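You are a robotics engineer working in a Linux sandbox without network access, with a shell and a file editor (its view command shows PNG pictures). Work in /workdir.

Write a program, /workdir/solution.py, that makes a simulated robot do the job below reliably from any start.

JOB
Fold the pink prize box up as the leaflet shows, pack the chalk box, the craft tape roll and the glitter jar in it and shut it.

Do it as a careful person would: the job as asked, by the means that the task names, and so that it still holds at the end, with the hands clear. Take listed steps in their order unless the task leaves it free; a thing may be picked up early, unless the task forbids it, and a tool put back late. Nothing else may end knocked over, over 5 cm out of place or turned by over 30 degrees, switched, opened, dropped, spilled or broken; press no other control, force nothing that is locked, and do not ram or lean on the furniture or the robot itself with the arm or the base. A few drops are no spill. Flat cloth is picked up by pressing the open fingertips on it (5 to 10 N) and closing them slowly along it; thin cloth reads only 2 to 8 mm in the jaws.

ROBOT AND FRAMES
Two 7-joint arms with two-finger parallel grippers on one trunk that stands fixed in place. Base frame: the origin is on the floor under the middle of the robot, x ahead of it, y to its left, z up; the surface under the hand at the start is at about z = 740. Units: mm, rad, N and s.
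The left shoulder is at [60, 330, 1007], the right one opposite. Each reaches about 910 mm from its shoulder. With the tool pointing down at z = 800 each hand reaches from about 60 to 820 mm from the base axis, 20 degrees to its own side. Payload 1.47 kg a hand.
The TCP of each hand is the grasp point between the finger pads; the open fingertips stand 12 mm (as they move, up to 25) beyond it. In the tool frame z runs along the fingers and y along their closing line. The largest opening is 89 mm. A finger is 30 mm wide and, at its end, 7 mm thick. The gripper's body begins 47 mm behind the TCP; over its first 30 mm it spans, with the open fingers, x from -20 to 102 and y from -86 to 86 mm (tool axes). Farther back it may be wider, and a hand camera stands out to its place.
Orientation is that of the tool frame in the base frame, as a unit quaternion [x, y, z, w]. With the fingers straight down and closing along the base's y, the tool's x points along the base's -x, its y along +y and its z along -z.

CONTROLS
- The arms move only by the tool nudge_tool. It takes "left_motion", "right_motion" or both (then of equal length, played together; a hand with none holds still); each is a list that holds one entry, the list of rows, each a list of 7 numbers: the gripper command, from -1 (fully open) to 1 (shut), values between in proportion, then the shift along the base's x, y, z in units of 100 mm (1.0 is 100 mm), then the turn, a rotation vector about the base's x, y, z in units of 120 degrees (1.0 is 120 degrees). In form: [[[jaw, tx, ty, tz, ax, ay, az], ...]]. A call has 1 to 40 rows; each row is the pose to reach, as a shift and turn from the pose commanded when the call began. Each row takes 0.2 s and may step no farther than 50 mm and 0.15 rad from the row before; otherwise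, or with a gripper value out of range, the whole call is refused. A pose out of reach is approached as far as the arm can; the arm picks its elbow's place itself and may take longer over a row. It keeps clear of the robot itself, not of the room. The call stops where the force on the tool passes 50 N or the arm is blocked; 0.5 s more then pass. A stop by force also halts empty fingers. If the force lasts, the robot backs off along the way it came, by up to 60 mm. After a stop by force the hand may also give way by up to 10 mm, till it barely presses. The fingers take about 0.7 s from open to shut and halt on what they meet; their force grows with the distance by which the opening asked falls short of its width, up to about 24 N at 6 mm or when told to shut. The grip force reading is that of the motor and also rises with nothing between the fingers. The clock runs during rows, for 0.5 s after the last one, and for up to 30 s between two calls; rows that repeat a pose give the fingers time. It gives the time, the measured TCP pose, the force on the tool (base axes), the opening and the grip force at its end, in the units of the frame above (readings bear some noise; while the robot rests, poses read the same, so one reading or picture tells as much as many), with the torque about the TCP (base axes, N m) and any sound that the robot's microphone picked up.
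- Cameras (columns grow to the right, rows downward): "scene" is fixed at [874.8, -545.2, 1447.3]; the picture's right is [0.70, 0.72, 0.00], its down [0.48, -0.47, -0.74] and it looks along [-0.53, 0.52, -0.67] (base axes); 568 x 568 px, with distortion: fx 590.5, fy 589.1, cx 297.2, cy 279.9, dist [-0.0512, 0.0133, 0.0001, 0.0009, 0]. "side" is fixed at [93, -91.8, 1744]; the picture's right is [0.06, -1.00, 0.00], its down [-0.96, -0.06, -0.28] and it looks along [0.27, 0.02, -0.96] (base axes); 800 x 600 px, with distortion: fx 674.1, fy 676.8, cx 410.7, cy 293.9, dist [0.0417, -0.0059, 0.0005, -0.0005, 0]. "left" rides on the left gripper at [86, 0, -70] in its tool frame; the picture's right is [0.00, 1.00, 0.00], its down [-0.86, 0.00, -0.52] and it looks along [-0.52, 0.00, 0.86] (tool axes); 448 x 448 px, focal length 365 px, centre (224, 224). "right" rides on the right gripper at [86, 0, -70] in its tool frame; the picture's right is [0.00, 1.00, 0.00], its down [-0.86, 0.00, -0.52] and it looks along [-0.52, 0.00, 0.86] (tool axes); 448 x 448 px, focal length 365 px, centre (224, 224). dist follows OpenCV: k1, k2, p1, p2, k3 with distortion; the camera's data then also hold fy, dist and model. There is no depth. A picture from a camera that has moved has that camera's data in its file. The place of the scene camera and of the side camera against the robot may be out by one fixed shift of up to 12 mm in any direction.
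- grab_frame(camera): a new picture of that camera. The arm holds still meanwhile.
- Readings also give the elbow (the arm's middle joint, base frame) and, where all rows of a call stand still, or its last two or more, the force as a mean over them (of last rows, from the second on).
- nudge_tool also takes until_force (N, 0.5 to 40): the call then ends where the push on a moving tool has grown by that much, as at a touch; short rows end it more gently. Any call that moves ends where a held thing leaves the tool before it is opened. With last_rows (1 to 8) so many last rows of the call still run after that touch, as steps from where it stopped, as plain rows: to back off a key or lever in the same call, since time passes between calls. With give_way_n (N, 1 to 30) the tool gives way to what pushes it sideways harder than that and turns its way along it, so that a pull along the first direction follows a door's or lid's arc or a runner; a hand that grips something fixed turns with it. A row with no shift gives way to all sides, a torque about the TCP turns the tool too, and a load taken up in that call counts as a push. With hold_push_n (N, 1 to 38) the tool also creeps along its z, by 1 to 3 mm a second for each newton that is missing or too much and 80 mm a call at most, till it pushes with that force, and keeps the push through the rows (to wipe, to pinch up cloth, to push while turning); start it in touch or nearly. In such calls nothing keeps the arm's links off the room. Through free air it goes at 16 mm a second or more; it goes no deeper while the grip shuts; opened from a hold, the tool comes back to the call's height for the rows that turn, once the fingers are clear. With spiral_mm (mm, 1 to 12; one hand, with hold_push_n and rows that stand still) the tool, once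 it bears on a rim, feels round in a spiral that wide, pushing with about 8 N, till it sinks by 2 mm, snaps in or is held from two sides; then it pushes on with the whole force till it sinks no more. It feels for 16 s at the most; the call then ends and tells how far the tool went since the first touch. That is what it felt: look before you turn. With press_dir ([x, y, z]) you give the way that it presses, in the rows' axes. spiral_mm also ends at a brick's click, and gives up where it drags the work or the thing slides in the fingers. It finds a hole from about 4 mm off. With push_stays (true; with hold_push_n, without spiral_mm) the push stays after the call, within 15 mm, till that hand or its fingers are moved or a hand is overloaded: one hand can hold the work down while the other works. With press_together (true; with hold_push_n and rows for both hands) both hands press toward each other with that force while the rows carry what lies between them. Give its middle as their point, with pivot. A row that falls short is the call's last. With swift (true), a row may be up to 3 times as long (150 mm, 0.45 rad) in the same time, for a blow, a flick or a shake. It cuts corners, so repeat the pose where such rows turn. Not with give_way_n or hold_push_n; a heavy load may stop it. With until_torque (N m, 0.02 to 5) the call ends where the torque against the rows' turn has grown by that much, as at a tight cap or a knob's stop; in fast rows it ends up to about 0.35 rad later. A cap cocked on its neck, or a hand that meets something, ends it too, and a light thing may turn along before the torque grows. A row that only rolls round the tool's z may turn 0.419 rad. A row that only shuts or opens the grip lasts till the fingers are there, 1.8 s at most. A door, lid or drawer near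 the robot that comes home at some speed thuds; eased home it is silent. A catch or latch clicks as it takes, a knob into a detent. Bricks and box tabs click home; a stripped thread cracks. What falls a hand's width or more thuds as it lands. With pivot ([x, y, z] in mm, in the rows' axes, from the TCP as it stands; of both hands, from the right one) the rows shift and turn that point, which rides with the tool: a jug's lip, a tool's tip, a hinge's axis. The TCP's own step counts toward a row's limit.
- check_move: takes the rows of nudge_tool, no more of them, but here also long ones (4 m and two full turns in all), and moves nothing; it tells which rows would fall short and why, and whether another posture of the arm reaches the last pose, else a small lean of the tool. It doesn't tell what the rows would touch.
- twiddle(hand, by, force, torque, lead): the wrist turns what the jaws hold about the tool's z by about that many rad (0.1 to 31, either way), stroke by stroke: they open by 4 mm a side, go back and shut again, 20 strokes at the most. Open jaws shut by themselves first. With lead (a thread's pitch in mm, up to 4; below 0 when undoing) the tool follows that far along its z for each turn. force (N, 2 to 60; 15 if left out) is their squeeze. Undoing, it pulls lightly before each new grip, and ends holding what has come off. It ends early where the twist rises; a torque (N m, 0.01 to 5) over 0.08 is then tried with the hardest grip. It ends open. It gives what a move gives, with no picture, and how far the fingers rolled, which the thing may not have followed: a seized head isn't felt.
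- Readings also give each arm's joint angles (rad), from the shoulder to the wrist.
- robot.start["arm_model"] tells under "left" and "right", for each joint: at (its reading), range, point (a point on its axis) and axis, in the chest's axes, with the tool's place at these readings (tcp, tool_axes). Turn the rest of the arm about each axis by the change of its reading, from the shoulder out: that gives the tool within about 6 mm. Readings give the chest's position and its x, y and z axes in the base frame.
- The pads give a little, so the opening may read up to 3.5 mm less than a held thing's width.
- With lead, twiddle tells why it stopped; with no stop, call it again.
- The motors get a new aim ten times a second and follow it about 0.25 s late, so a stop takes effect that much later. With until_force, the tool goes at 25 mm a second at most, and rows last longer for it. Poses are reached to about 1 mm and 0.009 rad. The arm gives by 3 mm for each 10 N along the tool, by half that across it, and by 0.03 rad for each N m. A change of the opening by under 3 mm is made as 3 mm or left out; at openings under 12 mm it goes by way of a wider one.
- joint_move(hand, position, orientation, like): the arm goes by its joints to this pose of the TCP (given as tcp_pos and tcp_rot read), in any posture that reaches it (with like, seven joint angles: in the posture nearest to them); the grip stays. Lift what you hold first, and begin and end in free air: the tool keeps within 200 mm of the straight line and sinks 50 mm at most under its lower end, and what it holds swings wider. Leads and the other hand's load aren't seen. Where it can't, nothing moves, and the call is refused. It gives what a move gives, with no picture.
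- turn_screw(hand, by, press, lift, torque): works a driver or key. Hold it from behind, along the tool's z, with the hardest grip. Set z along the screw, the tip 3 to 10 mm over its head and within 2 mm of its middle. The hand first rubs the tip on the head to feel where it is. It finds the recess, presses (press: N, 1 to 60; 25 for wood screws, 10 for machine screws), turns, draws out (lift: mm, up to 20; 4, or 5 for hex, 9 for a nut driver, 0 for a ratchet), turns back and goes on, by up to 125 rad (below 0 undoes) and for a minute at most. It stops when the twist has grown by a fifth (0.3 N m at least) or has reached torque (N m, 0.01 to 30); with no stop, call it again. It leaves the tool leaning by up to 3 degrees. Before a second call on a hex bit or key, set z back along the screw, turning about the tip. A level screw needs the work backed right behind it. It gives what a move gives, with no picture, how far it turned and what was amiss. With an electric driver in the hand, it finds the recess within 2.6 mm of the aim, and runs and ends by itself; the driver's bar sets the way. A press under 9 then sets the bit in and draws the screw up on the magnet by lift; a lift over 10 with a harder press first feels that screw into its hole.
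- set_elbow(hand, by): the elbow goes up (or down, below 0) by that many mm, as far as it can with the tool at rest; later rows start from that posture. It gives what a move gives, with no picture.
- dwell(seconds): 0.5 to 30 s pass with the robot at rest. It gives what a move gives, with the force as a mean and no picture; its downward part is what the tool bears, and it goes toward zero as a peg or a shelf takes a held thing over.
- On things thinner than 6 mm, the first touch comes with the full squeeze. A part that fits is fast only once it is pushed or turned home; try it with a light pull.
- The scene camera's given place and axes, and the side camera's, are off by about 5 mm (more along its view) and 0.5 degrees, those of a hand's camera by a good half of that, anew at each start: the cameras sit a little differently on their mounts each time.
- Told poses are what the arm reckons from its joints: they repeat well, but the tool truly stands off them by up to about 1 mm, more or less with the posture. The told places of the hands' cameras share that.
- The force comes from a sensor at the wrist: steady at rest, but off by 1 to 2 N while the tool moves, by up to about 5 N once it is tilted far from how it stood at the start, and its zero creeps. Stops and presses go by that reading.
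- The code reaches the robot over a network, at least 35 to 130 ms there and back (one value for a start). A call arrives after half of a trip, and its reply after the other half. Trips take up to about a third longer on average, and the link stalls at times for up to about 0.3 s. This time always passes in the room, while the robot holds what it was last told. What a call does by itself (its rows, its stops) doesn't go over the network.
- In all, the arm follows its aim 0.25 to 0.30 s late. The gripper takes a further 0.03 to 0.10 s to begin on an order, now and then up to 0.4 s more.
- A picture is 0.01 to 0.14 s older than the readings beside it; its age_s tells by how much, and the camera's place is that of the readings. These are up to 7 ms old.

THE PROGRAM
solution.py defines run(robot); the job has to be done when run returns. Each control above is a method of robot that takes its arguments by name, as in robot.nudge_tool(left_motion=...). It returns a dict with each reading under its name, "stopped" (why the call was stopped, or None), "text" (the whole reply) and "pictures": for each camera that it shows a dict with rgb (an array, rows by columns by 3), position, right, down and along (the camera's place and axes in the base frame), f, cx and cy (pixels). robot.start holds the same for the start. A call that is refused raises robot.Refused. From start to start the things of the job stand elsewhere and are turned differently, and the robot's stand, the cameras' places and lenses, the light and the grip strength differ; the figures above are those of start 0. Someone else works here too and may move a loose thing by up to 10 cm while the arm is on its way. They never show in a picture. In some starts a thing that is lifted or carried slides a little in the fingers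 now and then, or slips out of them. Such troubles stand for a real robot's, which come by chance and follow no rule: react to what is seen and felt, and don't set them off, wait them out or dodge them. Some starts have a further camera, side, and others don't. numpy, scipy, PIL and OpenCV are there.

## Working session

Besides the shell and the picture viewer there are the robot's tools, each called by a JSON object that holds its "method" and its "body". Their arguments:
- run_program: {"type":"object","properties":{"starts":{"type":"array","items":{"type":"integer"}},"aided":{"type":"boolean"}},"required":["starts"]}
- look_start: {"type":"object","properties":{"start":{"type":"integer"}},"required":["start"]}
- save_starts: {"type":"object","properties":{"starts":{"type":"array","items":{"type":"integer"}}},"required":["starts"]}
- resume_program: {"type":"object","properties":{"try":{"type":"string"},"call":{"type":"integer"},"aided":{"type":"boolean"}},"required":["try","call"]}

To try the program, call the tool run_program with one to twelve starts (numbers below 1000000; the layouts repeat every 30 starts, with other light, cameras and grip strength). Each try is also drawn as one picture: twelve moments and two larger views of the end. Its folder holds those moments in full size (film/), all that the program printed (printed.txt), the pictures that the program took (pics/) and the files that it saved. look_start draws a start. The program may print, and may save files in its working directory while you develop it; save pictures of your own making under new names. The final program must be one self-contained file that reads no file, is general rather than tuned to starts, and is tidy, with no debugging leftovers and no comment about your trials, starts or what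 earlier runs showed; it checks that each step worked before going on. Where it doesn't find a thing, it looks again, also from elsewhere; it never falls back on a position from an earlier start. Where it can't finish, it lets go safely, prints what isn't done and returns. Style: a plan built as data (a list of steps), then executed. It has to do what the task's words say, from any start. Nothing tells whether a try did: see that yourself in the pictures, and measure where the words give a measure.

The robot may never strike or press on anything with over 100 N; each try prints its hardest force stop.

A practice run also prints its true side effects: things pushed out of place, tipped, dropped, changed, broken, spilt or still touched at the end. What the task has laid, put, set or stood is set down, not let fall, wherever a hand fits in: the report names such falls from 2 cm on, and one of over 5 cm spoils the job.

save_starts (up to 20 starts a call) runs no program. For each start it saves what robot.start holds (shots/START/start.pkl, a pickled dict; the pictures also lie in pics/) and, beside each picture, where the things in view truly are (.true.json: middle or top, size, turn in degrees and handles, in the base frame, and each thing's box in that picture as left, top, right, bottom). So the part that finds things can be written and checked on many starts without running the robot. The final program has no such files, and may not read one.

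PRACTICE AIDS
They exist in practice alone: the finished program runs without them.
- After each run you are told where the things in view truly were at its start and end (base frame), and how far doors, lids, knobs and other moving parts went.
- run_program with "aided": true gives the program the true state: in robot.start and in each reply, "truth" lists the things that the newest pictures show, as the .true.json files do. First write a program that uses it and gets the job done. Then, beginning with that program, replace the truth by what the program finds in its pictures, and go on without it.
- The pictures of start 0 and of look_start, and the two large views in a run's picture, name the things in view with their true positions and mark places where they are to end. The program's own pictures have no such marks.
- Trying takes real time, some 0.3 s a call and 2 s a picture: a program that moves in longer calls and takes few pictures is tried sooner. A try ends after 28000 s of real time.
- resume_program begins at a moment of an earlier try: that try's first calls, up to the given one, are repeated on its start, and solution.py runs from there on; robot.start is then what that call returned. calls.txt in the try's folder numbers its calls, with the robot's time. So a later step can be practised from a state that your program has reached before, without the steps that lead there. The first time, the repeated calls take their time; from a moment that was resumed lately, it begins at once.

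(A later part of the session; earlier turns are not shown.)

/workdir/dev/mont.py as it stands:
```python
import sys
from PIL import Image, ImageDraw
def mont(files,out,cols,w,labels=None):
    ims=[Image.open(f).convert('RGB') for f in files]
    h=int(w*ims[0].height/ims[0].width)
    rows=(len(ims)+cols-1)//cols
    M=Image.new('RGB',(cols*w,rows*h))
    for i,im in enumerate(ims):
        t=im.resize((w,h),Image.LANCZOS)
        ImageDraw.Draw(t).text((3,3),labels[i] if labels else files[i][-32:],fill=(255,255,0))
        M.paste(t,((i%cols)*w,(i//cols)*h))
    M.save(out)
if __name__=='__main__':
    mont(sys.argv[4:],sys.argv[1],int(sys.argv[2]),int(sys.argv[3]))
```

View /workdir/dev/m1.png

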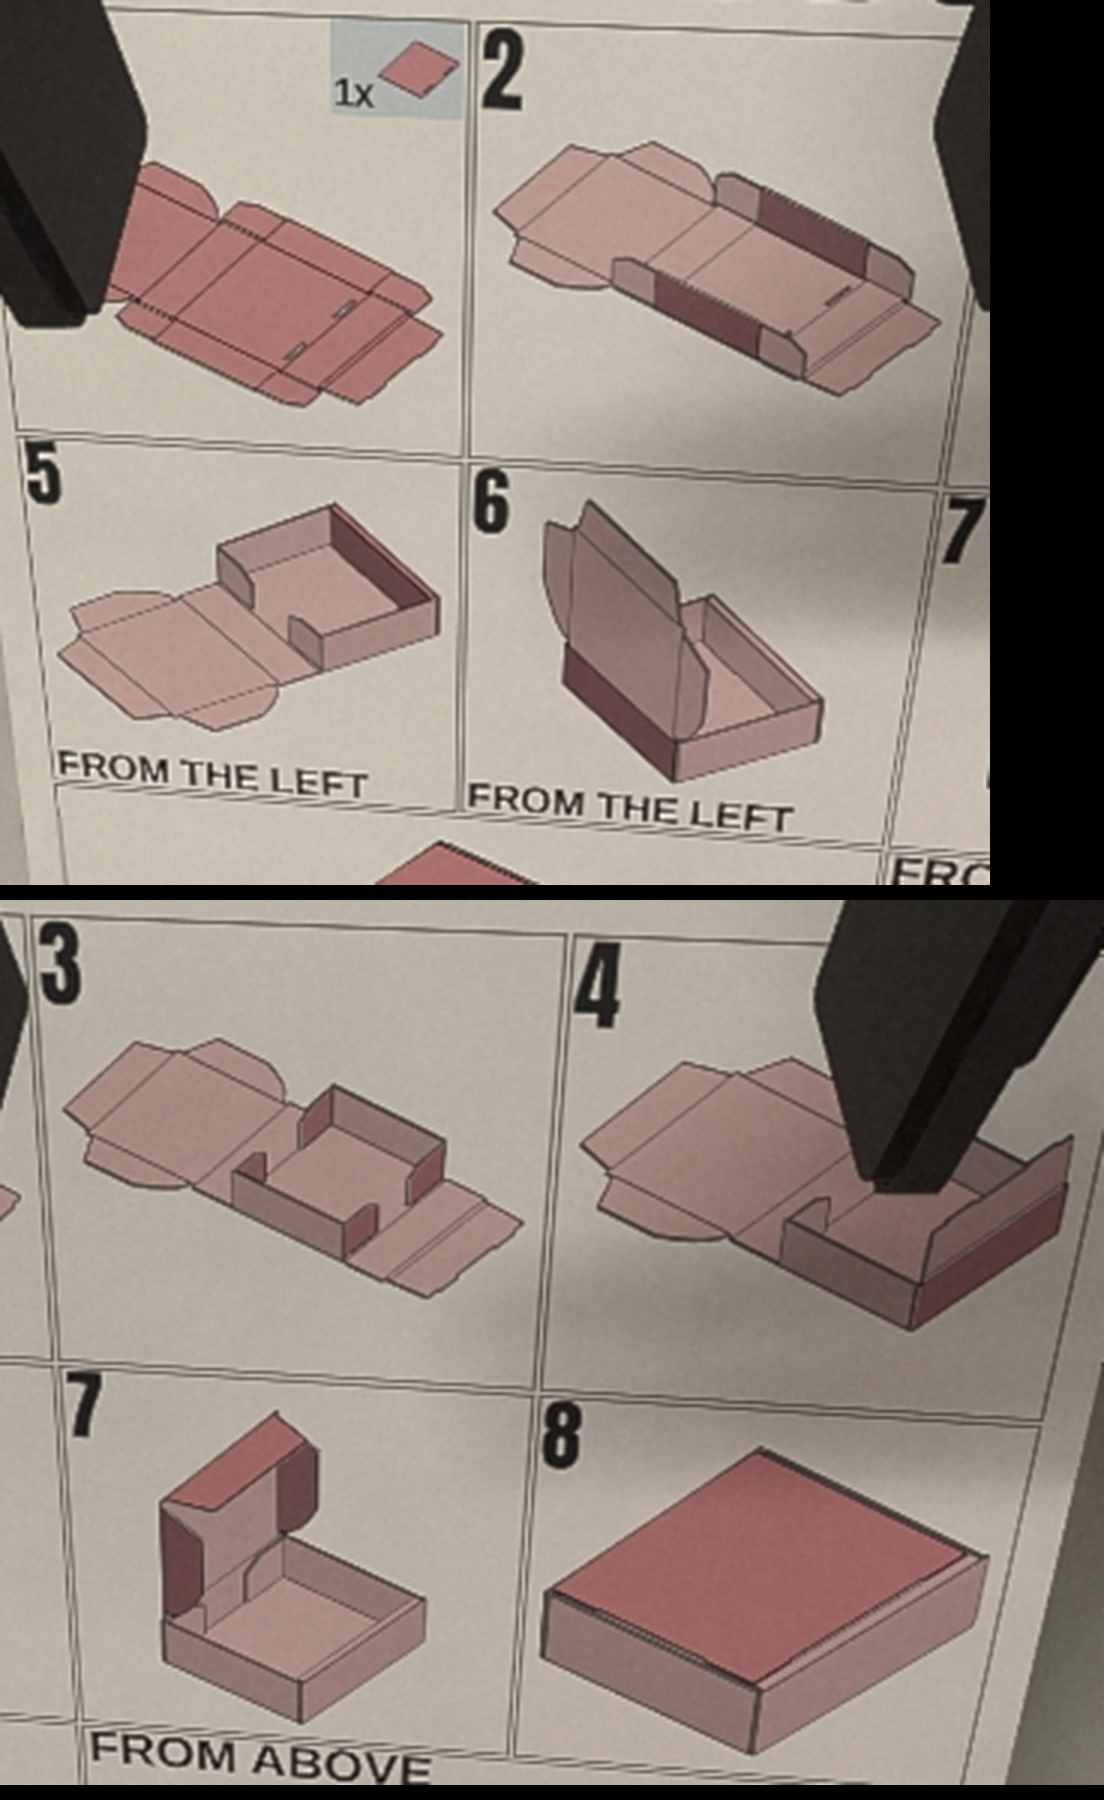

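View /workdir/dev/m2.png

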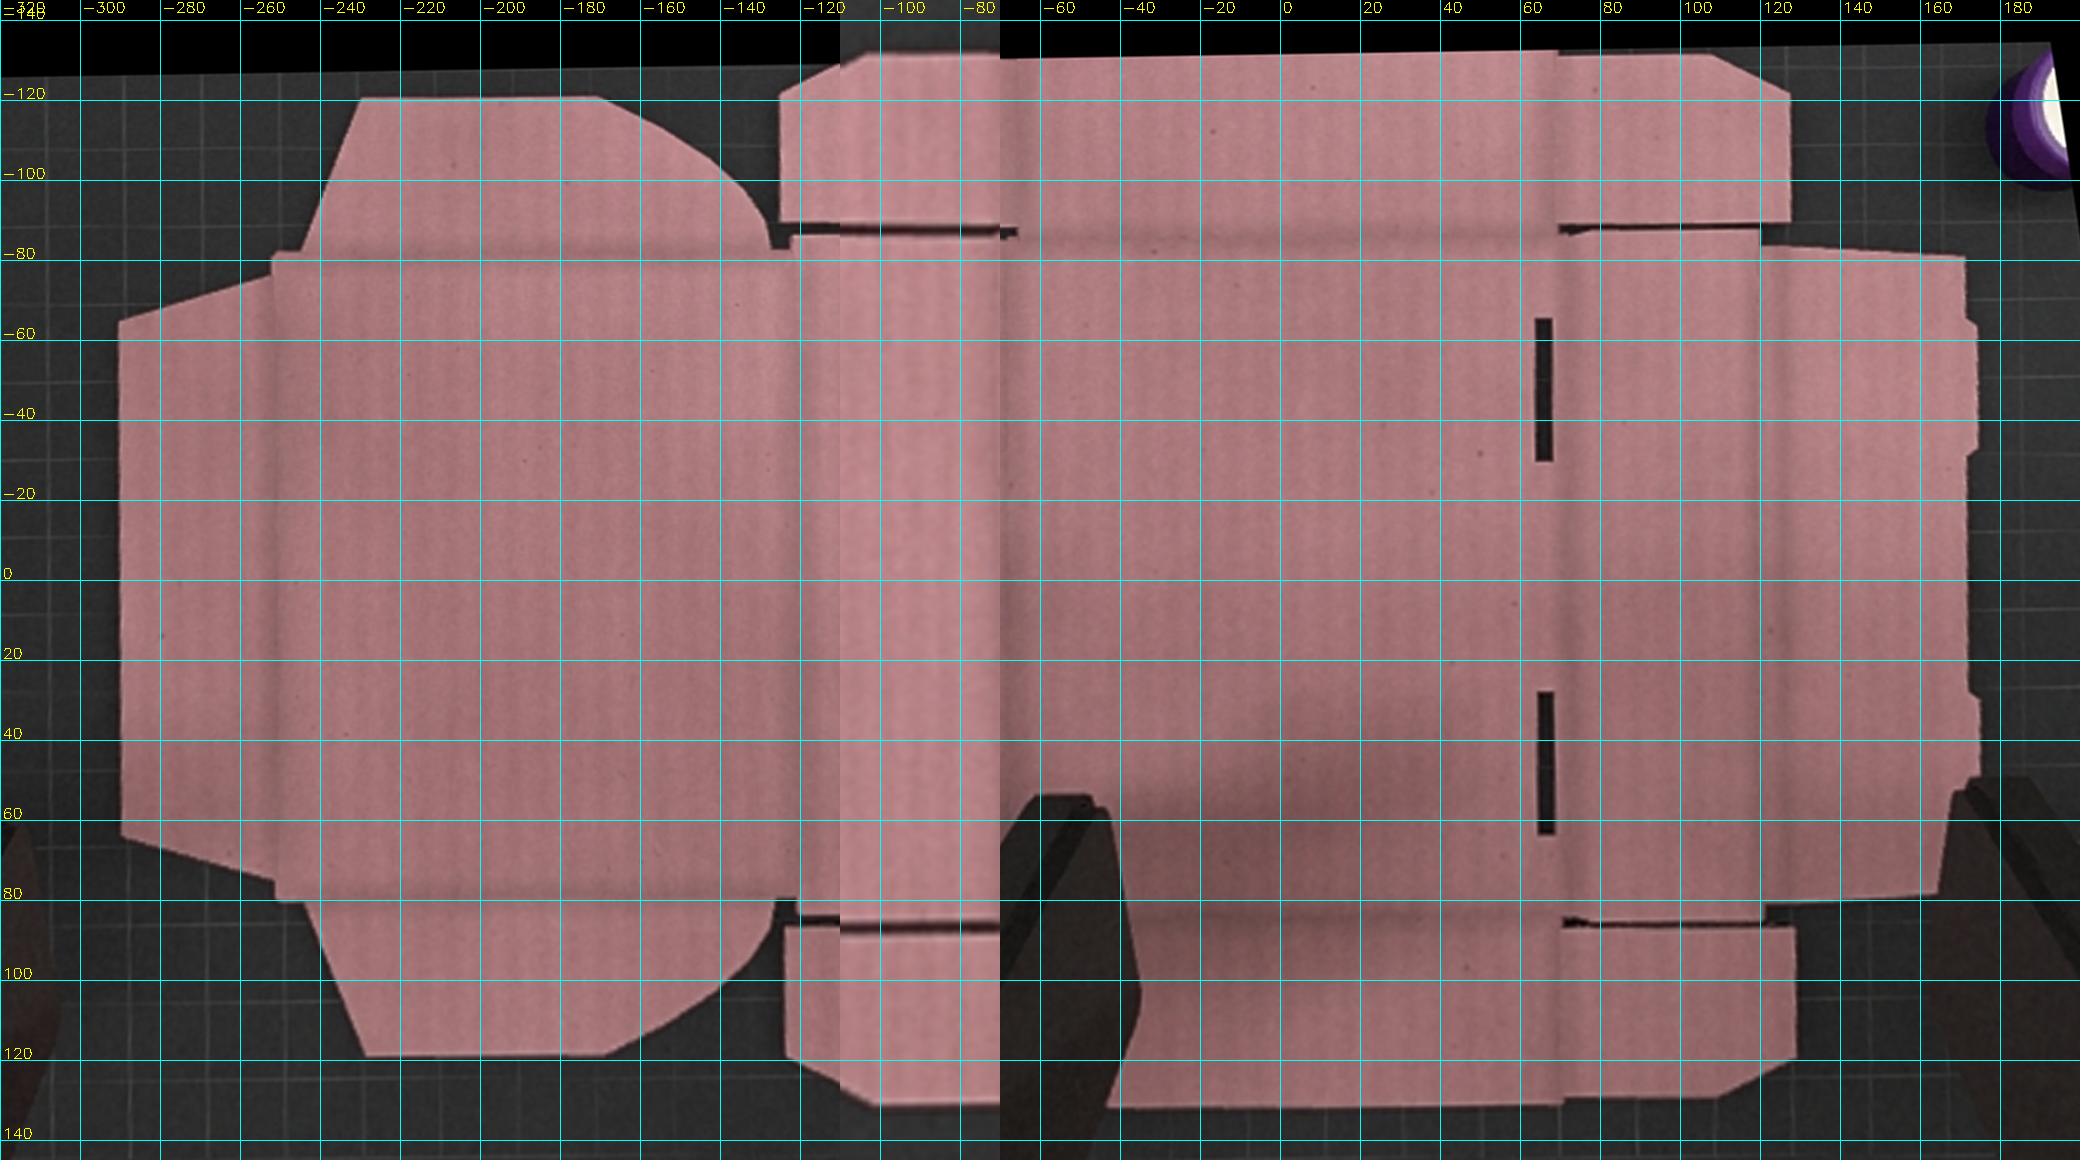

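```bash
cd /workdir
cat > dev/lib0.py <<'E'
import numpy as np, cv2, pickle
from scipy.spatial.transform import Rotation as Rot, Slerp

DOWN = Rot.from_quat([0, 1, 0, 0])
def rz(d): return Rot.from_euler('z', d, degrees=True)
def ry(d): return Rot.from_euler('y', d, degrees=True)
def rx(d): return Rot.from_euler('x', d, degrees=True)
def jaw_of(w): return float(np.clip(1 - 2 * w / 89.0, -1, 1))
def ori(cam, lean_az=0, lean=0):
    a = np.radians(lean_az)
    return Rot.from_rotvec(np.radians(lean) * np.array([-np.sin(a), np.cos(a), 0])) * rz(cam - 180) * DOWN
STD = ('t:', 'left_', 'right_', 'chest', 'left joints', 'right joints')
SH = {'back wall': 'B', 'left back ear': 'eL', 'right back ear': 'eR', 'left side': 'SL', 'right side': 'SR', 'lid': 'lid', 'left lid wing': 'wL', 'right lid wing': 'wR', 'front wall': 'F', 'lid flap': 'flap'}

class Bot:
    def __init__(s, robot):
        s.r = robot
        s.last = robot.start
        s.n = 0
        s.calls = 0
        s.T = {}
        s.cmd = {h: [np.array(robot.start[h + '_tcp_pos'], float), Rot.from_quat(robot.start[h + '_tcp_rot']), robot.start[h + '_gripper_width']] for h in ('left', 'right')}
        s.note(robot.start)
        s.c = np.zeros(3); s.Y = rz(0)
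    def note(s, res):
        tr = res.get('truth') or []
        if isinstance(tr, dict): tr = tr['things']
        s.now = tr
        for t in tr: s.T[t['name']] = t
    def frame(s):
        t = s.T['pink prize box']
        s.c = np.array([t['centre'][0], t['centre'][1], 748.0]); s.Y = rz(t['yaw'] - 180)
    def state(s):
        o = []
        for t in s.now:
            n = t['name'].replace('pink prize box ', '')
            if 'now' in t: o.append(f"{SH.get(n, n)}={t['now']:.0f}")
            elif t['name'] == 'pink prize box': o.append(f"box{t['centre']} y{t['yaw']} t{t['tilt']}")
        return ' '.join(sorted(o))
    def W(s, p): return s.c + s.Y.apply(p)
    def B(s, p): return s.Y.inv().apply(np.array(p) - s.c)
    def at(s, p, R, w=0, off=(0, 0, 25)):
        Q = s.Y * R
        return (s.W(p) - Q.apply(off), Q, w)
    def pos(s, h): return np.array(s.last[h + '_tcp_pos'], float)
    def rot(s, h): return Rot.from_quat(s.last[h + '_tcp_rot'])
    def tip(s, h, off=(0, 0, 25)): return s.B(s.pos(h) + s.rot(h).apply(off))
    def rows(s, h, way, step=40, turn=0.13):
        p, R, w = s.cmd[h]
        out = []
        for q, Q, v in way:
            q = p if q is None else np.array(q, float)
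            Q = R if Q is None else Q
            v = w if v is None else v
            d = (Q * R.inv()).as_rotvec()
            n = max(1, int(np.ceil(max(np.linalg.norm(q - p) / step, np.linalg.norm(d) / turn))))
            for i in range(1, n + 1):
                t = i / n
                out.append((p + (q - p) * t, Rot.from_rotvec(d * t) * R, v))
            p, R, w = q, Q, v
        return out
    def go(s, left=None, right=None, step=40, turn=0.13, quiet=False, tag='', **kw):
        plan = {h: s.rows(h, w, step, turn) for h, w in (('left', left), ('right', right)) if w}
        n = max(len(v) for v in plan.values())
        for h in plan: plan[h] += [plan[h][-1]] * (n - len(plan[h]))
        for a in range(0, n, 40):
            args = {}
            for h, rows in plan.items():
                p0, R0, _ = s.cmd[h]
                args[h + '_motion'] = [[[jaw_of(w), *((p - p0) / 100).tolist(), *((R * R0.inv()).as_rotvec() / np.radians(120)).tolist()] for p, R, w in rows[a:a + 40]]]
            res = s.r.nudge_tool(**args, **kw)
            s.calls += 1
            s.last = res
            s.note(res)
            extra = [l for l in res['text'].split('\n') if not l.startswith(STD)]
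            for h, rows in plan.items():
                s.cmd[h] = list(rows[a:a + 40][-1])
                err = np.linalg.norm(s.pos(h) - s.cmd[h][0])
                if res['stopped'] or kw.get('hold_push_n') or kw.get('give_way_n') or (extra and err > 2.5):
                    s.cmd[h][0], s.cmd[h][1] = s.pos(h), s.rot(h)
                if not quiet or extra:
                    print(f"#{s.calls} {tag} {h[0]} tip {np.round(s.tip(h),1).tolist()} err {err:.1f} F {res[h+'_contact_force']} w {res[h+'_gripper_width']} | {s.state()}", *extra)
            if res['stopped']: break
        return res
    def snap(s, cam, name=None):
        res = s.r.grab_frame(camera=cam)
        s.calls += 1
        s.note(res)
        pic = res['pictures'][cam]
        s.n += 1
        name = f'{s.n:02d}{name or ""}'
        cv2.imwrite(f'v_{name}_{cam}.png', pic['rgb'][:, :, ::-1])
        pickle.dump({'pic': pic, 'truth': res.get('truth'), 'res': {k: v for k, v in res.items() if k != 'pictures'}}, open(f'v_{name}_{cam}.pkl', 'wb'))
        print(f'#{s.calls} snap', name, cam, s.state())
        return res
E
cat > dev/e2.py <<'E'

def run(robot):
    b = Bot(robot); b.frame()
    L = ori(-90, 90, 0)
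    b.go(left=[((420, 250, 1050), ori(-90), 0), (None, ori(0), 0), (None, ori(80), 0)], right=[((420, -300, 1050), None, 0)])
    L = ori(90, 80, 35)
    b.go(left=[b.at((20, 40, 150), L), b.at((20, 40, 15), L)])
    b.go(left=[b.at((20, 40, -10), L)], step=3, until_force=8)
    b.snap('scene')
    R = ori(90)
    b.go(right=[((300, -330, 1000), ori(90), 0)])
    R = ori(90, 270, 0)
    b.go(right=[((300, -330, 1000), ori(0), 0), (None, ori(-90), 0)])
    R = ori(-90)
    b.go(right=[b.at((-155, -30, 100), R), b.at((-155, -30, 8), R)])
    b.go(right=[b.at((-155, -30, -10), R)], step=2, until_force=3)
    z = b.tip('right')[2]
    b.go(right=[b.at((-155, -30, z + 1.2), R)])
    b.go(right=[b.at((-135, -30, z + 1.2), R)], step=1, until_force=3)
    u = b.tip('right')[0]
    b.snap('scene')
    for a in (5, 10, 15, 20, 30):
        t = np.radians(a)
        b.go(right=[b.at((u + 47 * (1 - np.cos(t)) + 0.3, -30, z + 1.2 + 47 * np.sin(t)), R)], step=2, tag=str(a))
    b.snap('scene')
    b.snap('side')
E
cat dev/lib0.py dev/e2.py > solution.py
```

```text
(no output)
```

{"method": "run_program", "body": {"starts": [0], "aided": true}}

```text
start 0: the program ran to its end; ended at 38 s after 18 calls; force stops 0; side effects: prize is still touched; picture: runs/004_start0/film.png
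truly, at the start (base frame, mm): pink prize box middle [402.0, -148.0, 749.0], turned 179.0 degrees; chalk box middle [289.0, 131.0, 758.0], turned 120.0 degrees; pink prize box inside top [402.0, -150.0, 751.0], turned 179.0 degrees; craft tape roll middle [384.0, 150.0, 758.0], turned -35.0 degrees; glitter jar middle [291.0, 49.0, 760.0], turned 150.0 degrees; pink prize box back wall middle [400.0, -244.0, 749.0], turned to -0.0 degrees (shut 90.0, open 0.0); pink prize box left back ear middle [510.0, -245.0, 749.0], turned to 0.0 degrees (shut 90.0, open 0.0); project board middle [401.0, -160.0, 744.0], turned -91.0 degrees; pink prize box left side middle [512.0, -150.0, 749.0], turned to 0.0 degrees (shut 90.0, open 0.0); pink prize box lid middle [398.0, -334.0, 749.0], turned to 0.0 degrees (shut 90.0, open 0.0); pink prize box left lid wing middle [499.0, -339.0, 749.0], turned to 0.0 degrees (shut 90.0, open 0.0); pink prize box right back ear middle [290.0, -241.0, 749.0], turned to 0.0 degrees (shut 90.0, open 0.0); pink prize box right side middle [291.0, -146.0, 749.0], turned to 0.0 degrees (shut 90.0, open 0.0); pink prize box right lid wing middle [298.0, -336.0, 749.0], turned to 0.0 degrees (shut 90.0, open 0.0); pink prize box front wall middle [403.0, -52.0, 749.0], turned to -0.0 degrees (shut 90.0, open 0.0); pink prize box lid flap middle [397.0, -420.0, 749.0], turned to 0.0 degrees (shut 90.0, open 0.0)
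truly, at the end (base frame, mm): pink prize box middle [402.0, -148.0, 749.0], turned 179.0 degrees; chalk box middle [289.0, 131.0, 758.0], turned 120.0 degrees; pink prize box inside top [402.0, -150.0, 751.0], turned 179.0 degrees; craft tape roll middle [384.0, 150.0, 758.0], turned -35.0 degrees; glitter jar middle [291.0, 49.0, 760.0], turned 150.0 degrees; pink prize box front wall middle [403.0, -52.0, 749.0], turned to 0.0 degrees (shut 90.0, open 0.0); pink prize box right side middle [291.0, -146.0, 749.0], turned to -0.0 degrees (shut 90.0, open 0.0); project board middle [401.0, -160.0, 744.0], turned -91.0 degrees; pink prize box wall top middle [404.0, -25.0, 750.0], turned to -0.0 degrees (shut 90.0, open 0.0); pink prize box right back ear middle [290.0, -241.0, 749.0], turned to 0.0 degrees (shut 90.0, open 0.0); pink prize box left front ear middle [514.0, -53.0, 750.0], turned to 0.0 degrees (shut 90.0, open 0.0); pink prize box inner wall middle [404.0, 2.0, 750.0], turned to -0.0 degrees (shut 90.0, open 0.0); pink prize box left side middle [512.0, -150.0, 749.0], turned to 0.0 degrees (shut 90.0, open 0.0); pink prize box right front ear middle [293.0, -49.0, 749.0], turned to 0.0 degrees (shut 90.0, open 0.0); pink prize box back wall middle [400.0, -244.0, 749.0], turned to -0.0 degrees (shut 90.0, open 0.0); pink prize box right lid wing middle [298.0, -336.0, 749.0], turned to -0.0 degrees (shut 90.0, open 0.0)
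truly, parts that move: pink prize box back wall turns from 90 (shut) to 0 (open) degrees: -0 at the start, -0 to -0 on the way, -0 at the end; pink prize box left back ear turns from 90 (shut) to 0 (open) degrees: 0 at the start, 0 to 0 on the way, -0 at the end; pink prize box left side turns from 90 (shut) to 0 (open) degrees: 0 at the start, 0 to 0 on the way, 0 at the end; pink prize box lid turns from 90 (shut) to 0 (open) degrees: 0 at the start, 0 to 0 on the way, 0 at the end; pink prize box left lid wing turns from 90 (shut) to 0 (open) degrees: 0 at the start, 0 to 0 on the way, 0 at the end; pink prize box right back ear turns from 90 (shut) to 0 (open) degrees: 0 at the start, 0 to 0 on the way, 0 at the end; pink prize box right side turns from 90 (shut) to 0 (open) degrees: 0 at the start, 0 to 0 on the way, -0 at the end; pink prize box right lid wing turns from 90 (shut) to 0 (open) degrees: 0 at the start, 0 to 0 on the way, -0 at the end
6, 8.3] err 0.8 F [0.3, 0.2, 0.1] w 0.0 | B=0 F=0 SL=0 SR=0 box[402.0, -148.0, 749.0] y179.0 t0 eR=-0 inner wall=-0 left front ear=0 right front ear=0 wR=-0 wall top=-0
#8  r tip [-155.0, -30.3, -0.5] err 9.5 F [0.0, 0.0, 0.4] w 0.0 | B=0 F=0 SL=0 SR=0 box[402.0, -148.0, 749.0] y179.0 t0 eR=-0 inner wall=-0 left front ear=0 right front ear=0 wR=-0 wall top=-0 stopped in row 7 (right hand): the force on the tool changed by as much as was asked; the commanded pose now lies on the row's line, as far along as the tool got
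#9  r tip [-154.9, -30.3, 0.2] err 0.6 F [-0.2, 0.1, 0.1] w 0.0 | B=-0 F=0 SL=0 SR=0 box[402.0, -148.0, 749.0] y179.0 t0 eR=-0 inner wall=-0 left front ear=0 right front ear=0 wR=-0 wall top=-0
#10  r tip [-141.0, -30.3, 0.6] err 5.9 F [0.1, -0.1, 1.2] w 0.0 | B=-0 F=0 SL=0 SR=-0 box[402.0, -148.0, 749.0] y179.0 t0 eR=0 inner wall=-0 left front ear=0 right front ear=0 wR=-0 wall top=-0 stopped in row 17 (right hand): the force on the tool changed by as much as was asked; the commanded pose now lies on the row's line, as far along as the tool got
#11 snap 02 scene B=-0 F=0 SL=0 SR=-0 box[402.0, -148.0, 749.0] y179.0 t0 eR=0 inner wall=-0 left front ear=0 right front ear=0 wR=-0 wall top=-0
#12 5 r tip [-140.6, -29.9, 4.6] err 0.3 F [0.1, 0.2, -0.4] w 0.0 | B=-0 F=0 SL=0 SR=-0 box[402.0, -148.0, 749.0] y179.0 t0 eR=0 inner wall=-0 left front ear=0 right front ear=0 wR=-0 wall top=-0
#13 10 r tip [-140.8, -29.7, 8.1] err 1.2 F [-0.1, 0.4, 0.4] w 0.0 | B=-0 F=0 SL=0 SR=-0 box[402.0, -148.0, 749.0] y179.0 t0 eR=0 inner wall=-0 left front ear=0 right front ear=0 wR=-0 wall top=-0
#14 15 r tip [-139.2, -30.5, 12.3] err 0.9 F [0.0, 0.0, -0.6] w 0.0 | B=-0 F=0 SL=0 SR=-0 box[402.0, -148.0, 749.0] y179.0 t0 eR=0 inner wall=-0 left front ear=0 right front ear=0 wR=-0 wall top=-0
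#15 20 r tip [-138.3, -29.7, 16.4] err 0.7 F [-0.1, 0.0, 0.1] w 0.0 | B=-0 F=0 SL=0 SR=-0 box[402.0, -148.0, 749.0] y179.0 t0 eR=0 inner wall=-0 left front ear=0 right front ear=0 wR=-0 wall top=-0
#16 30 r tip [-135.0, -30.0, 23.7] err 0.9 F [-0.3, 0.2, 0.2] w 0.0 | B=-0 F=0 SL=0 SR=-0 box[402.0, -148.0, 749.0] y179.0 t0 eR=0 inner wall=-0 left front ear=0 right front ear=0 wR=-0 wall top=-0
#17 snap 03 scene B=-0 F=0 SL=0 SR=-0 box[402.0, -148.0, 749.0] y179.0 t0 eR=0 inner wall=-0 left front ear=0 right front ear=0 wR=-0 wall top=-0
#18 snap 04 side B=-0 F=0 SL=0 SR=-0 box[402.0, -148.0, 749.0] y179.0 t0 eR=0 inner wall=-0 left front ear=0 right front ear=0 wR=-0 wall top=-0
```

```bash
cd /workdir; R=runs/004_start0; head -14 $R/printed.txt | cut -c1-110; python3 dev/mont.py dev/m1.png 2 800 $R/v_02_scene.png $R/v_03_scene.png; python3 -c "
import pickle
for t in pickle.load(open('$R/v_03_scene.pkl','rb'))['truth']:
    if any(k in t['name'] for k in ('top','inner','front ear')): print(t)"
```

```text
#1  l tip [10.9, 398.3, 277.4] err 0.4 F [0.0, 0.0, 0.1] w 0.0 | B=-0 F=-0 SL=0 SR=0 box[402.0, -148.0, 749.0]
#1  r tip [19.9, -152.0, 277.0] err 0.9 F [-0.1, -0.2, 0.2] w 0.0 | B=-0 F=-0 SL=0 SR=0 box[402.0, -148.0, 749
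#2  l tip [20.0, 39.0, 15.6] err 1.2 F [0.0, 1.2, 0.7] w 0.0 | B=-0 F=-0 SL=0 SR=0 box[402.0, -148.0, 749.0] y
#3  l tip [20.3, 39.4, 10.5] err 20.5 F [-0.2, 1.0, 1.2] w 0.0 | B=-0 F=0 SL=0 SR=0 box[402.0, -148.0, 749.0] 
#4 snap 01 scene B=-0 F=0 SL=0 SR=0 box[402.0, -148.0, 749.0] y179.0 t0 eL=0 eR=0 inner wall=-0 left front ear
#5  r tip [-99.4, -184.0, 226.6] err 0.8 F [-0.3, 0.3, -0.2] w 0.0 | B=-0 F=0 SL=0 SR=0 box[402.0, -148.0, 749
#6  r tip [-99.2, -183.8, 227.7] err 0.8 F [-0.3, 0.7, -0.1] w 0.0 | B=0 F=0 SL=0 SR=0 box[402.0, -148.0, 749.
#7  r tip [-155.7, -30.6, 8.3] err 0.8 F [0.3, 0.2, 0.1] w 0.0 | B=0 F=0 SL=0 SR=0 box[402.0, -148.0, 749.0] y
#8  r tip [-155.0, -30.3, -0.5] err 9.5 F [0.0, 0.0, 0.4] w 0.0 | B=0 F=0 SL=0 SR=0 box[402.0, -148.0, 749.0] 
#9  r tip [-154.9, -30.3, 0.2] err 0.6 F [-0.2, 0.1, 0.1] w 0.0 | B=-0 F=0 SL=0 SR=0 box[402.0, -148.0, 749.0]
#10  r tip [-141.0, -30.3, 0.6] err 5.9 F [0.1, -0.1, 1.2] w 0.0 | B=-0 F=0 SL=0 SR=-0 box[402.0, -148.0, 749.
#11 snap 02 scene B=-0 F=0 SL=0 SR=-0 box[402.0, -148.0, 749.0] y179.0 t0 eR=0 inner wall=-0 left front ear=0 
#12 5 r tip [-140.6, -29.9, 4.6] err 0.3 F [0.1, 0.2, -0.4] w 0.0 | B=-0 F=0 SL=0 SR=-0 box[402.0, -148.0, 749
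#13 10 r tip [-140.8, -29.7, 8.1] err 1.2 F [-0.1, 0.4, 0.4] w 0.0 | B=-0 F=0 SL=0 SR=-0 box[402.0, -148.0, 74
{'name': 'pink prize box wall top', 'centre': [404.0, -25.0, 750.0], 'moves': 'turns', 'axis': [1.0, -0.02, 0.0], 'pivot': [404.0, -28.0, 750.0], 'now': -0.0, 'shut_open': [90.0, 0.0]}
{'name': 'pink prize box left front ear', 'centre': [514.0, -53.0, 750.0], 'handles': [[505.0, -30.0, 750.0]], 'moves': 'turns', 'axis': [1.0, -0.02, 0.0], 'pivot': [514.0, -82.0, 749.0], 'now': 0.0, 'shut_open': [90.0, 0.0]}
{'name': 'pink prize box inner wall', 'centre': [404.0, 2.0, 750.0], 'handles': [[405.0, 18.0, 750.0]], 'moves': 'turns', 'axis': [1.0, -0.02, 0.0], 'pivot': [404.0, -22.0, 750.0], 'now': -0.0, 'shut_open': [90.0, 0.0]}
{'name': 'pink prize box right front ear', 'centre': [293.0, -49.0, 749.0], 'handles': [[298.0, -26.0, 750.0]], 'moves': 'turns', 'axis': [1.0, -0.02, 0.0], 'pivot': [292.0, -78.0, 749.0], 'now': 0.0, 'shut_open': [90.0, 0.0]}
```

View /workdir/dev/m1.png

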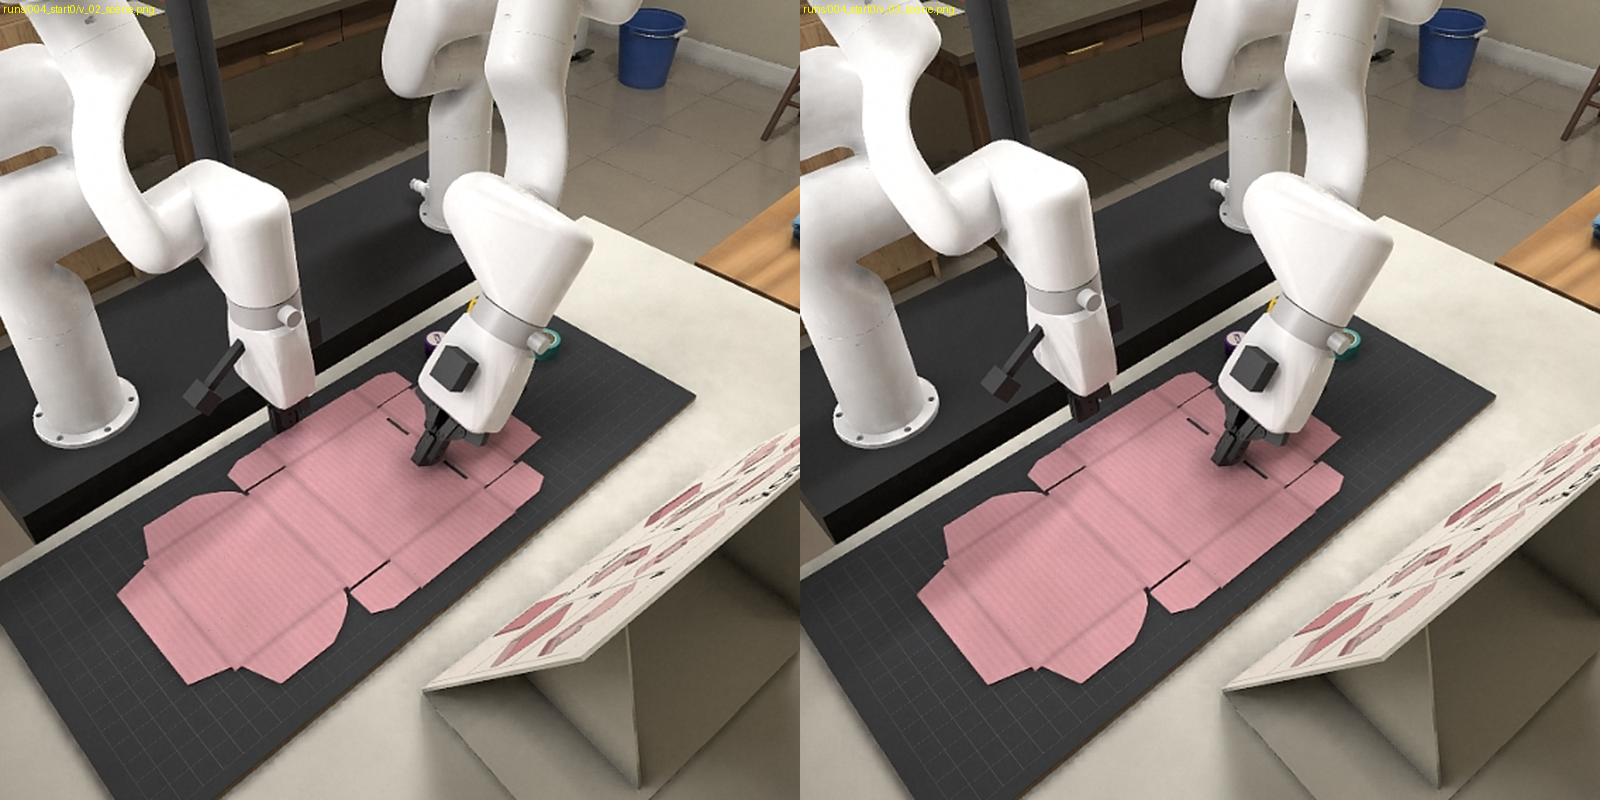

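```bash
cd /workdir; python3 - <<'E'
s=open('dev/lib0.py').read()
s=s.replace("class Bot:","""_log = open('log.txt', 'w')
def print(*a):
    _log.write(' '.join(str(x) for x in a) + '\\n'); _log.flush()

class Bot:""")
s=s.replace("'lid flap': 'flap'}","'lid flap': 'flap', 'wall top': 'T', 'inner wall': 'I', 'left front ear': 'fL', 'right front ear': 'fR'}")
s=s.replace("""if 'now' in t: o.append(f"{SH.get(n, n)}={t['now']:.0f}")""","""if 'now' in t:
                if abs(t['now']) > 0.5: o.append(f"{SH.get(n, n)}={t['now']:.0f}")""")
s=s.replace("""o.append(f"box{t['centre']} y{t['yaw']} t{t['tilt']}")""","""o.append("~box %d %d %d y%d t%d" % (*t['centre'], t['yaw'], t['tilt']))""")
s=s.replace("extra = [l for l in","extra = [l.replace('the force on the tool changed by as much as was asked; the commanded pose now lies on the row\\'s line, as far along as the tool got','touch') for l in")
open('dev/lib0.py','w').write(s)
E
cat > dev/e2.py <<'E'

def run(robot):
    b = Bot(robot); b.frame()
    b.go(left=[((420, 250, 1050), ori(-90), 0), (None, ori(0), 0), (None, ori(80), 0)], right=[((330, -330, 1050), ori(90), 0), (None, ori(0), 0), (None, ori(-90), 0)])
    L = ori(90, 80, 35)
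    R = ori(-90)
    b.go(left=[b.at((20, 40, 150), L), b.at((20, 40, 16), L)], right=[b.at((-150, -30, 100), R), b.at((-150, -30, 8), R)])
    b.go(left=[b.at((20, 40, -10), L)], step=3, until_force=5)
    p = b.tip('left')
    b.go(left=[b.at(p - (0, 0, 3), L)])
    b.snap('scene')
    z = 0.8
    b.go(right=[b.at((-146, -30, z), R)], step=3)
    for u in (-142, -141, -140.5, -140):
        b.go(right=[b.at((u, -30, z), R)])
    for a in (3, 6, 10, 15, 20, 30):
        t = np.radians(a)
        b.go(right=[b.at((u + 47 * (1 - np.cos(t)), -30, z + 47 * np.sin(t)), R)], step=2, tag=str(a))
    b.snap('scene')
    for u in (-125, -115, -105, -100, -95):
        b.go(right=[b.at((u, -30, 24), R)], step=5)
    b.go(right=[b.at((-145, -30, 24), R)], step=10, tag='back')
    robot.dwell(seconds=3)
    b.go(right=[b.at((-146, -30, 24), R)], step=10, tag='later')
    b.snap('scene')
E
cat dev/lib0.py dev/e2.py > solution.py
```

```text
(no output)
```

{"method": "run_program", "body": {"starts": [0], "aided": true}}

```text
start 0: the program ran to its end; ended at 36 s after 26 calls; force stops 0; side effects: prize is still touched; picture: runs/005_start0/film.png
truly, at the start (base frame, mm): pink prize box middle [402.0, -148.0, 749.0], turned 179.0 degrees; chalk box middle [289.0, 131.0, 758.0], turned 120.0 degrees; pink prize box inside top [402.0, -150.0, 751.0], turned 179.0 degrees; craft tape roll middle [384.0, 150.0, 758.0], turned -35.0 degrees; glitter jar middle [291.0, 49.0, 760.0], turned 150.0 degrees; pink prize box back wall middle [400.0, -244.0, 749.0], turned to -0.0 degrees (shut 90.0, open 0.0); pink prize box left back ear middle [510.0, -245.0, 749.0], turned to 0.0 degrees (shut 90.0, open 0.0); project board middle [401.0, -160.0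, 744.0], turned -91.0 degrees; pink prize box left side middle [512.0, -150.0, 749.0], turned to 0.0 degrees (shut 90.0, open 0.0); pink prize box lid middle [398.0, -334.0, 749.0], turned to 0.0 degrees (shut 90.0, open 0.0); pink prize box left lid wing middle [499.0, -339.0, 749.0], turned to 0.0 degrees (shut 90.0, open 0.0); pink prize box right back ear middle [290.0, -241.0, 749.0], turned to 0.0 degrees (shut 90.0, open 0.0); pink prize box right side middle [291.0, -146.0, 749.0], turned to 0.0 degrees (shut 90.0, open 0.0); pink prize box right lid wing middle [298.0, -336.0, 749.0], turned to 0.0 degrees (shut 90.0, open 0.0); pink prize box front wall middle [403.0, -52.0, 749.0], turned to -0.0 degrees (shut 90.0, open 0.0); pink prize box lid flap middle [397.0, -420.0, 749.0], turned to 0.0 degrees (shut 90.0, open 0.0)
truly, at the end (base frame, mm): pink prize box middle [402.0, -148.0, 749.0], turned 179.0 degrees; chalk box middle [290.0, 131.0, 758.0], turned 120.0 degrees; pink prize box inside top [402.0, -150.0, 751.0], turned 179.0 degrees; craft tape roll middle [384.0, 150.0, 758.0], turned -35.0 degrees; glitter jar middle [291.0, 49.0, 760.0], turned 150.0 degrees; pink prize box front wall middle [404.0, -52.0, 749.0], turned to 0.0 degrees (shut 90.0, open 0.0); pink prize box right side middle [291.0, -146.0, 749.0], turned to 0.0 degrees (shut 90.0, open 0.0); project board middle [402.0, -160.0, 744.0], turned -91.0 degrees; pink prize box wall top middle [404.0, -25.0, 749.0], turned to -0.0 degrees (shut 90.0, open 0.0); pink prize box right back ear middle [290.0, -241.0, 750.0], turned to 0.0 degrees (shut 90.0, open 0.0); pink prize box left front ear middle [514.0, -53.0, 749.0], turned to 0.0 degrees (shut 90.0, open 0.0); pink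 prize box inner wall middle [404.0, 2.0, 749.0], turned to -0.0 degrees (shut 90.0, open 0.0); pink prize box left side middle [513.0, -150.0, 749.0], turned to 0.0 degrees (shut 90.0, open 0.0); pink prize box right front ear middle [293.0, -49.0, 749.0], turned to 0.0 degrees (shut 90.0, open 0.0); pink prize box back wall middle [400.0, -244.0, 749.0], turned to 0.0 degrees (shut 90.0, open 0.0); pink prize box right lid wing middle [298.0, -336.0, 749.0], turned to -0.0 degrees (shut 90.0, open 0.0)
truly, parts that move: pink prize box back wall turns from 90 (shut) to 0 (open) degrees: -0 at the start, -0 to -0 on the way, 0 at the end; pink prize box left back ear turns from 90 (shut) to 0 (open) degrees: 0 at the start, 0 to 0 on the way, 0 at the end; pink prize box left side turns from 90 (shut) to 0 (open) degrees: 0 at the start, 0 to 0 on the way, 0 at the end; pink prize box lid turns from 90 (shut) to 0 (open) degrees: 0 at the start, 0 to 0 on the way, 0 at the end; pink prize box left lid wing turns from 90 (shut) to 0 (open) degrees: 0 at the start, 0 to 0 on the way, 0 at the end; pink prize box right back ear turns from 90 (shut) to 0 (open) degrees: 0 at the start, 0 to 0 on the way, 0 at the end; pink prize box right side turns from 90 (shut) to 0 (open) degrees: 0 at the start, 0 to 0 on the way, 0 at the end; pink prize box right lid wing turns from 90 (shut) to 0 (open) degrees: 0 at the start, 0 to 0 on the way, -0 at the end
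```

```bash
cd /workdir; R=$(ls -d runs/* | tail -1); cat $R/log.txt
```

```text
#1  l tip [11.1, 398.3, 277.6] err 0.6 F [0.0, 0.0, 0.0] w 0.0 | ~box 402 -148 749 y179 t0
#1  r tip [-69.2, -184.2, 276.8] err 1.0 F [-0.2, 0.2, -0.1] w 0.0 | ~box 402 -148 749 y179 t0
#2  l tip [19.5, 38.9, 15.9] err 1.2 F [-0.2, 0.1, 0.3] w 0.0 | ~box 402 -148 749 y179 t0
#2  r tip [-150.6, -30.5, 8.2] err 0.8 F [-0.3, 0.3, 0.1] w 0.0 | ~box 402 -148 749 y179 t0
#3  l tip [20.0, 39.4, 10.7] err 20.7 F [-0.2, 1.0, 0.9] w 0.0 | ~box 402 -148 749 y179 t0 stopped in row 4 (left hand): touch
#4  l tip [20.0, 39.4, 10.2] err 2.5 F [-1.6, 2.4, 5.8] w 0.0 | ~box 402 -148 749 y179 t0
#5 snap 01 scene ~box 402 -148 749 y179 t0
#6  r tip [-146.8, -30.6, 0.8] err 1.0 F [0.3, 0.3, -0.1] w 0.0 | ~box 402 -148 749 y179 t0
#7  r tip [-143.1, -30.4, 1.0] err 1.2 F [-0.2, 0.2, 0.2] w 0.0 | ~box 402 -148 749 y179 t0
#8  r tip [-141.9, -30.4, 0.8] err 1.0 F [-0.6, 0.0, -0.1] w 0.0 | ~box 402 -148 749 y179 t0
#9  r tip [-142.0, -30.4, 0.8] err 1.6 F [-0.6, 0.0, -0.2] w 0.0 | ~box 402 -148 749 y179 t0
#10  r tip [-140.6, -30.3, 1.3] err 0.9 F [-1.0, 0.2, -0.1] w 0.0 | ~box 402 -148 749 y179 t0
#11 3 r tip [-140.5, -30.3, 3.7] err 0.8 F [-0.5, 0.4, -0.3] w 0.0 | ~box 402 -148 749 y179 t0
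#12 6 r tip [-140.9, -30.3, 6.0] err 1.2 F [0.1, 0.3, 0.3] w 0.0 | ~box 402 -148 749 y179 t0
#13 10 r tip [-139.6, -30.1, 9.4] err 0.6 F [-0.8, 0.2, -0.2] w 0.0 | ~box 402 -148 749 y179 t0
#14 15 r tip [-138.7, -30.3, 13.1] err 0.5 F [0.0, -0.1, 0.1] w 0.0 | ~box 402 -148 749 y179 t0
#15 20 r tip [-137.3, -30.3, 17.4] err 0.7 F [-0.5, 0.2, -0.2] w 0.0 | ~box 402 -148 749 y179 t0
#16 30 r tip [-134.4, -30.3, 24.9] err 1.0 F [-0.3, -0.1, -0.1] w 0.0 | ~box 402 -148 749 y179 t0
#17 snap 02 scene ~box 402 -148 749 y179 t0
#18  r tip [-125.4, -30.4, 24.0] err 0.6 F [-0.2, 0.3, 0.1] w 0.0 | ~box 402 -148 749 y179 t0
#19  r tip [-115.6, -30.1, 24.1] err 0.6 F [-0.4, 0.0, 0.0] w 0.0 | ~box 402 -148 749 y179 t0
#20  r tip [-105.5, -29.7, 24.0] err 0.5 F [-0.3, -0.1, -0.2] w 0.0 | ~box 402 -148 749 y179 t0
#21  r tip [-100.2, -30.8, 24.2] err 1.0 F [-0.3, 0.3, 0.0] w 0.0 | ~box 402 -148 749 y179 t0
#22  r tip [-95.5, -30.6, 24.1] err 0.8 F [-0.2, 0.2, -0.1] w 0.0 | ~box 402 -148 749 y179 t0
#23 back r tip [-145.4, -31.1, 24.1] err 1.2 F [-0.4, 0.2, 0.1] w 0.0 | ~box 402 -148 749 y179 t0
#24 later r tip [-146.9, -30.9, 24.2] err 1.3 F [-0.3, 0.6, 0.3] w 0.0 | ~box 402 -148 749 y179 t0
#25 snap 03 scene ~box 402 -148 749 y179 t0
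```

```bash
cd /workdir; cat > dev/e2.py <<'E'

def run(robot):
    b = Bot(robot); b.frame()
    b.go(left=[((420, 250, 1050), ori(-90), 0), (None, ori(0), 0), (None, ori(80), 0)], right=[((330, -330, 1050), ori(90), 0), (None, ori(0), 0), (None, ori(-90), 0)], quiet=True)
    L = ori(90, 80, 35)
    R = ori(-90)
    b.go(left=[b.at((20, 40, 150), L), b.at((20, 40, 16), L)], right=[b.at((-150, -30, 100), R), b.at((-150, -30, 8), R)], quiet=True)
    b.go(left=[b.at((20, 40, -10), L)], step=3, until_force=5)
    p = b.tip('left')
    b.go(left=[b.at(p - (0, 0, 4), L)])
    b.snap('scene')
    z = 0.6
    b.go(right=[b.at((-146, -30, z), R)], step=3)
    for u in (-141, -140, -139, -138):
        b.go(right=[b.at((u, -30, z), R)])
    for a in (2, 4, 6, 10, 15, 20, 30):
        t = np.radians(a)
        b.go(right=[b.at((u + 47 * (1 - np.cos(t)), -30, z + 47 * np.sin(t)), R)], step=2, tag=str(a))
    b.snap('scene')
    for u in (-125, -115, -105, -100, -95):
        b.go(right=[b.at((u, -30, 24), R)], step=5)
    b.go(right=[b.at((-145, -30, 24), R)], step=10, tag='back')
    robot.dwell(seconds=3)
    b.go(right=[b.at((-146, -30, 24), R)], step=10, tag='later')
    b.snap('scene')
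E
cat dev/lib0.py dev/e2.py > solution.py
```

```text
(no output)
```

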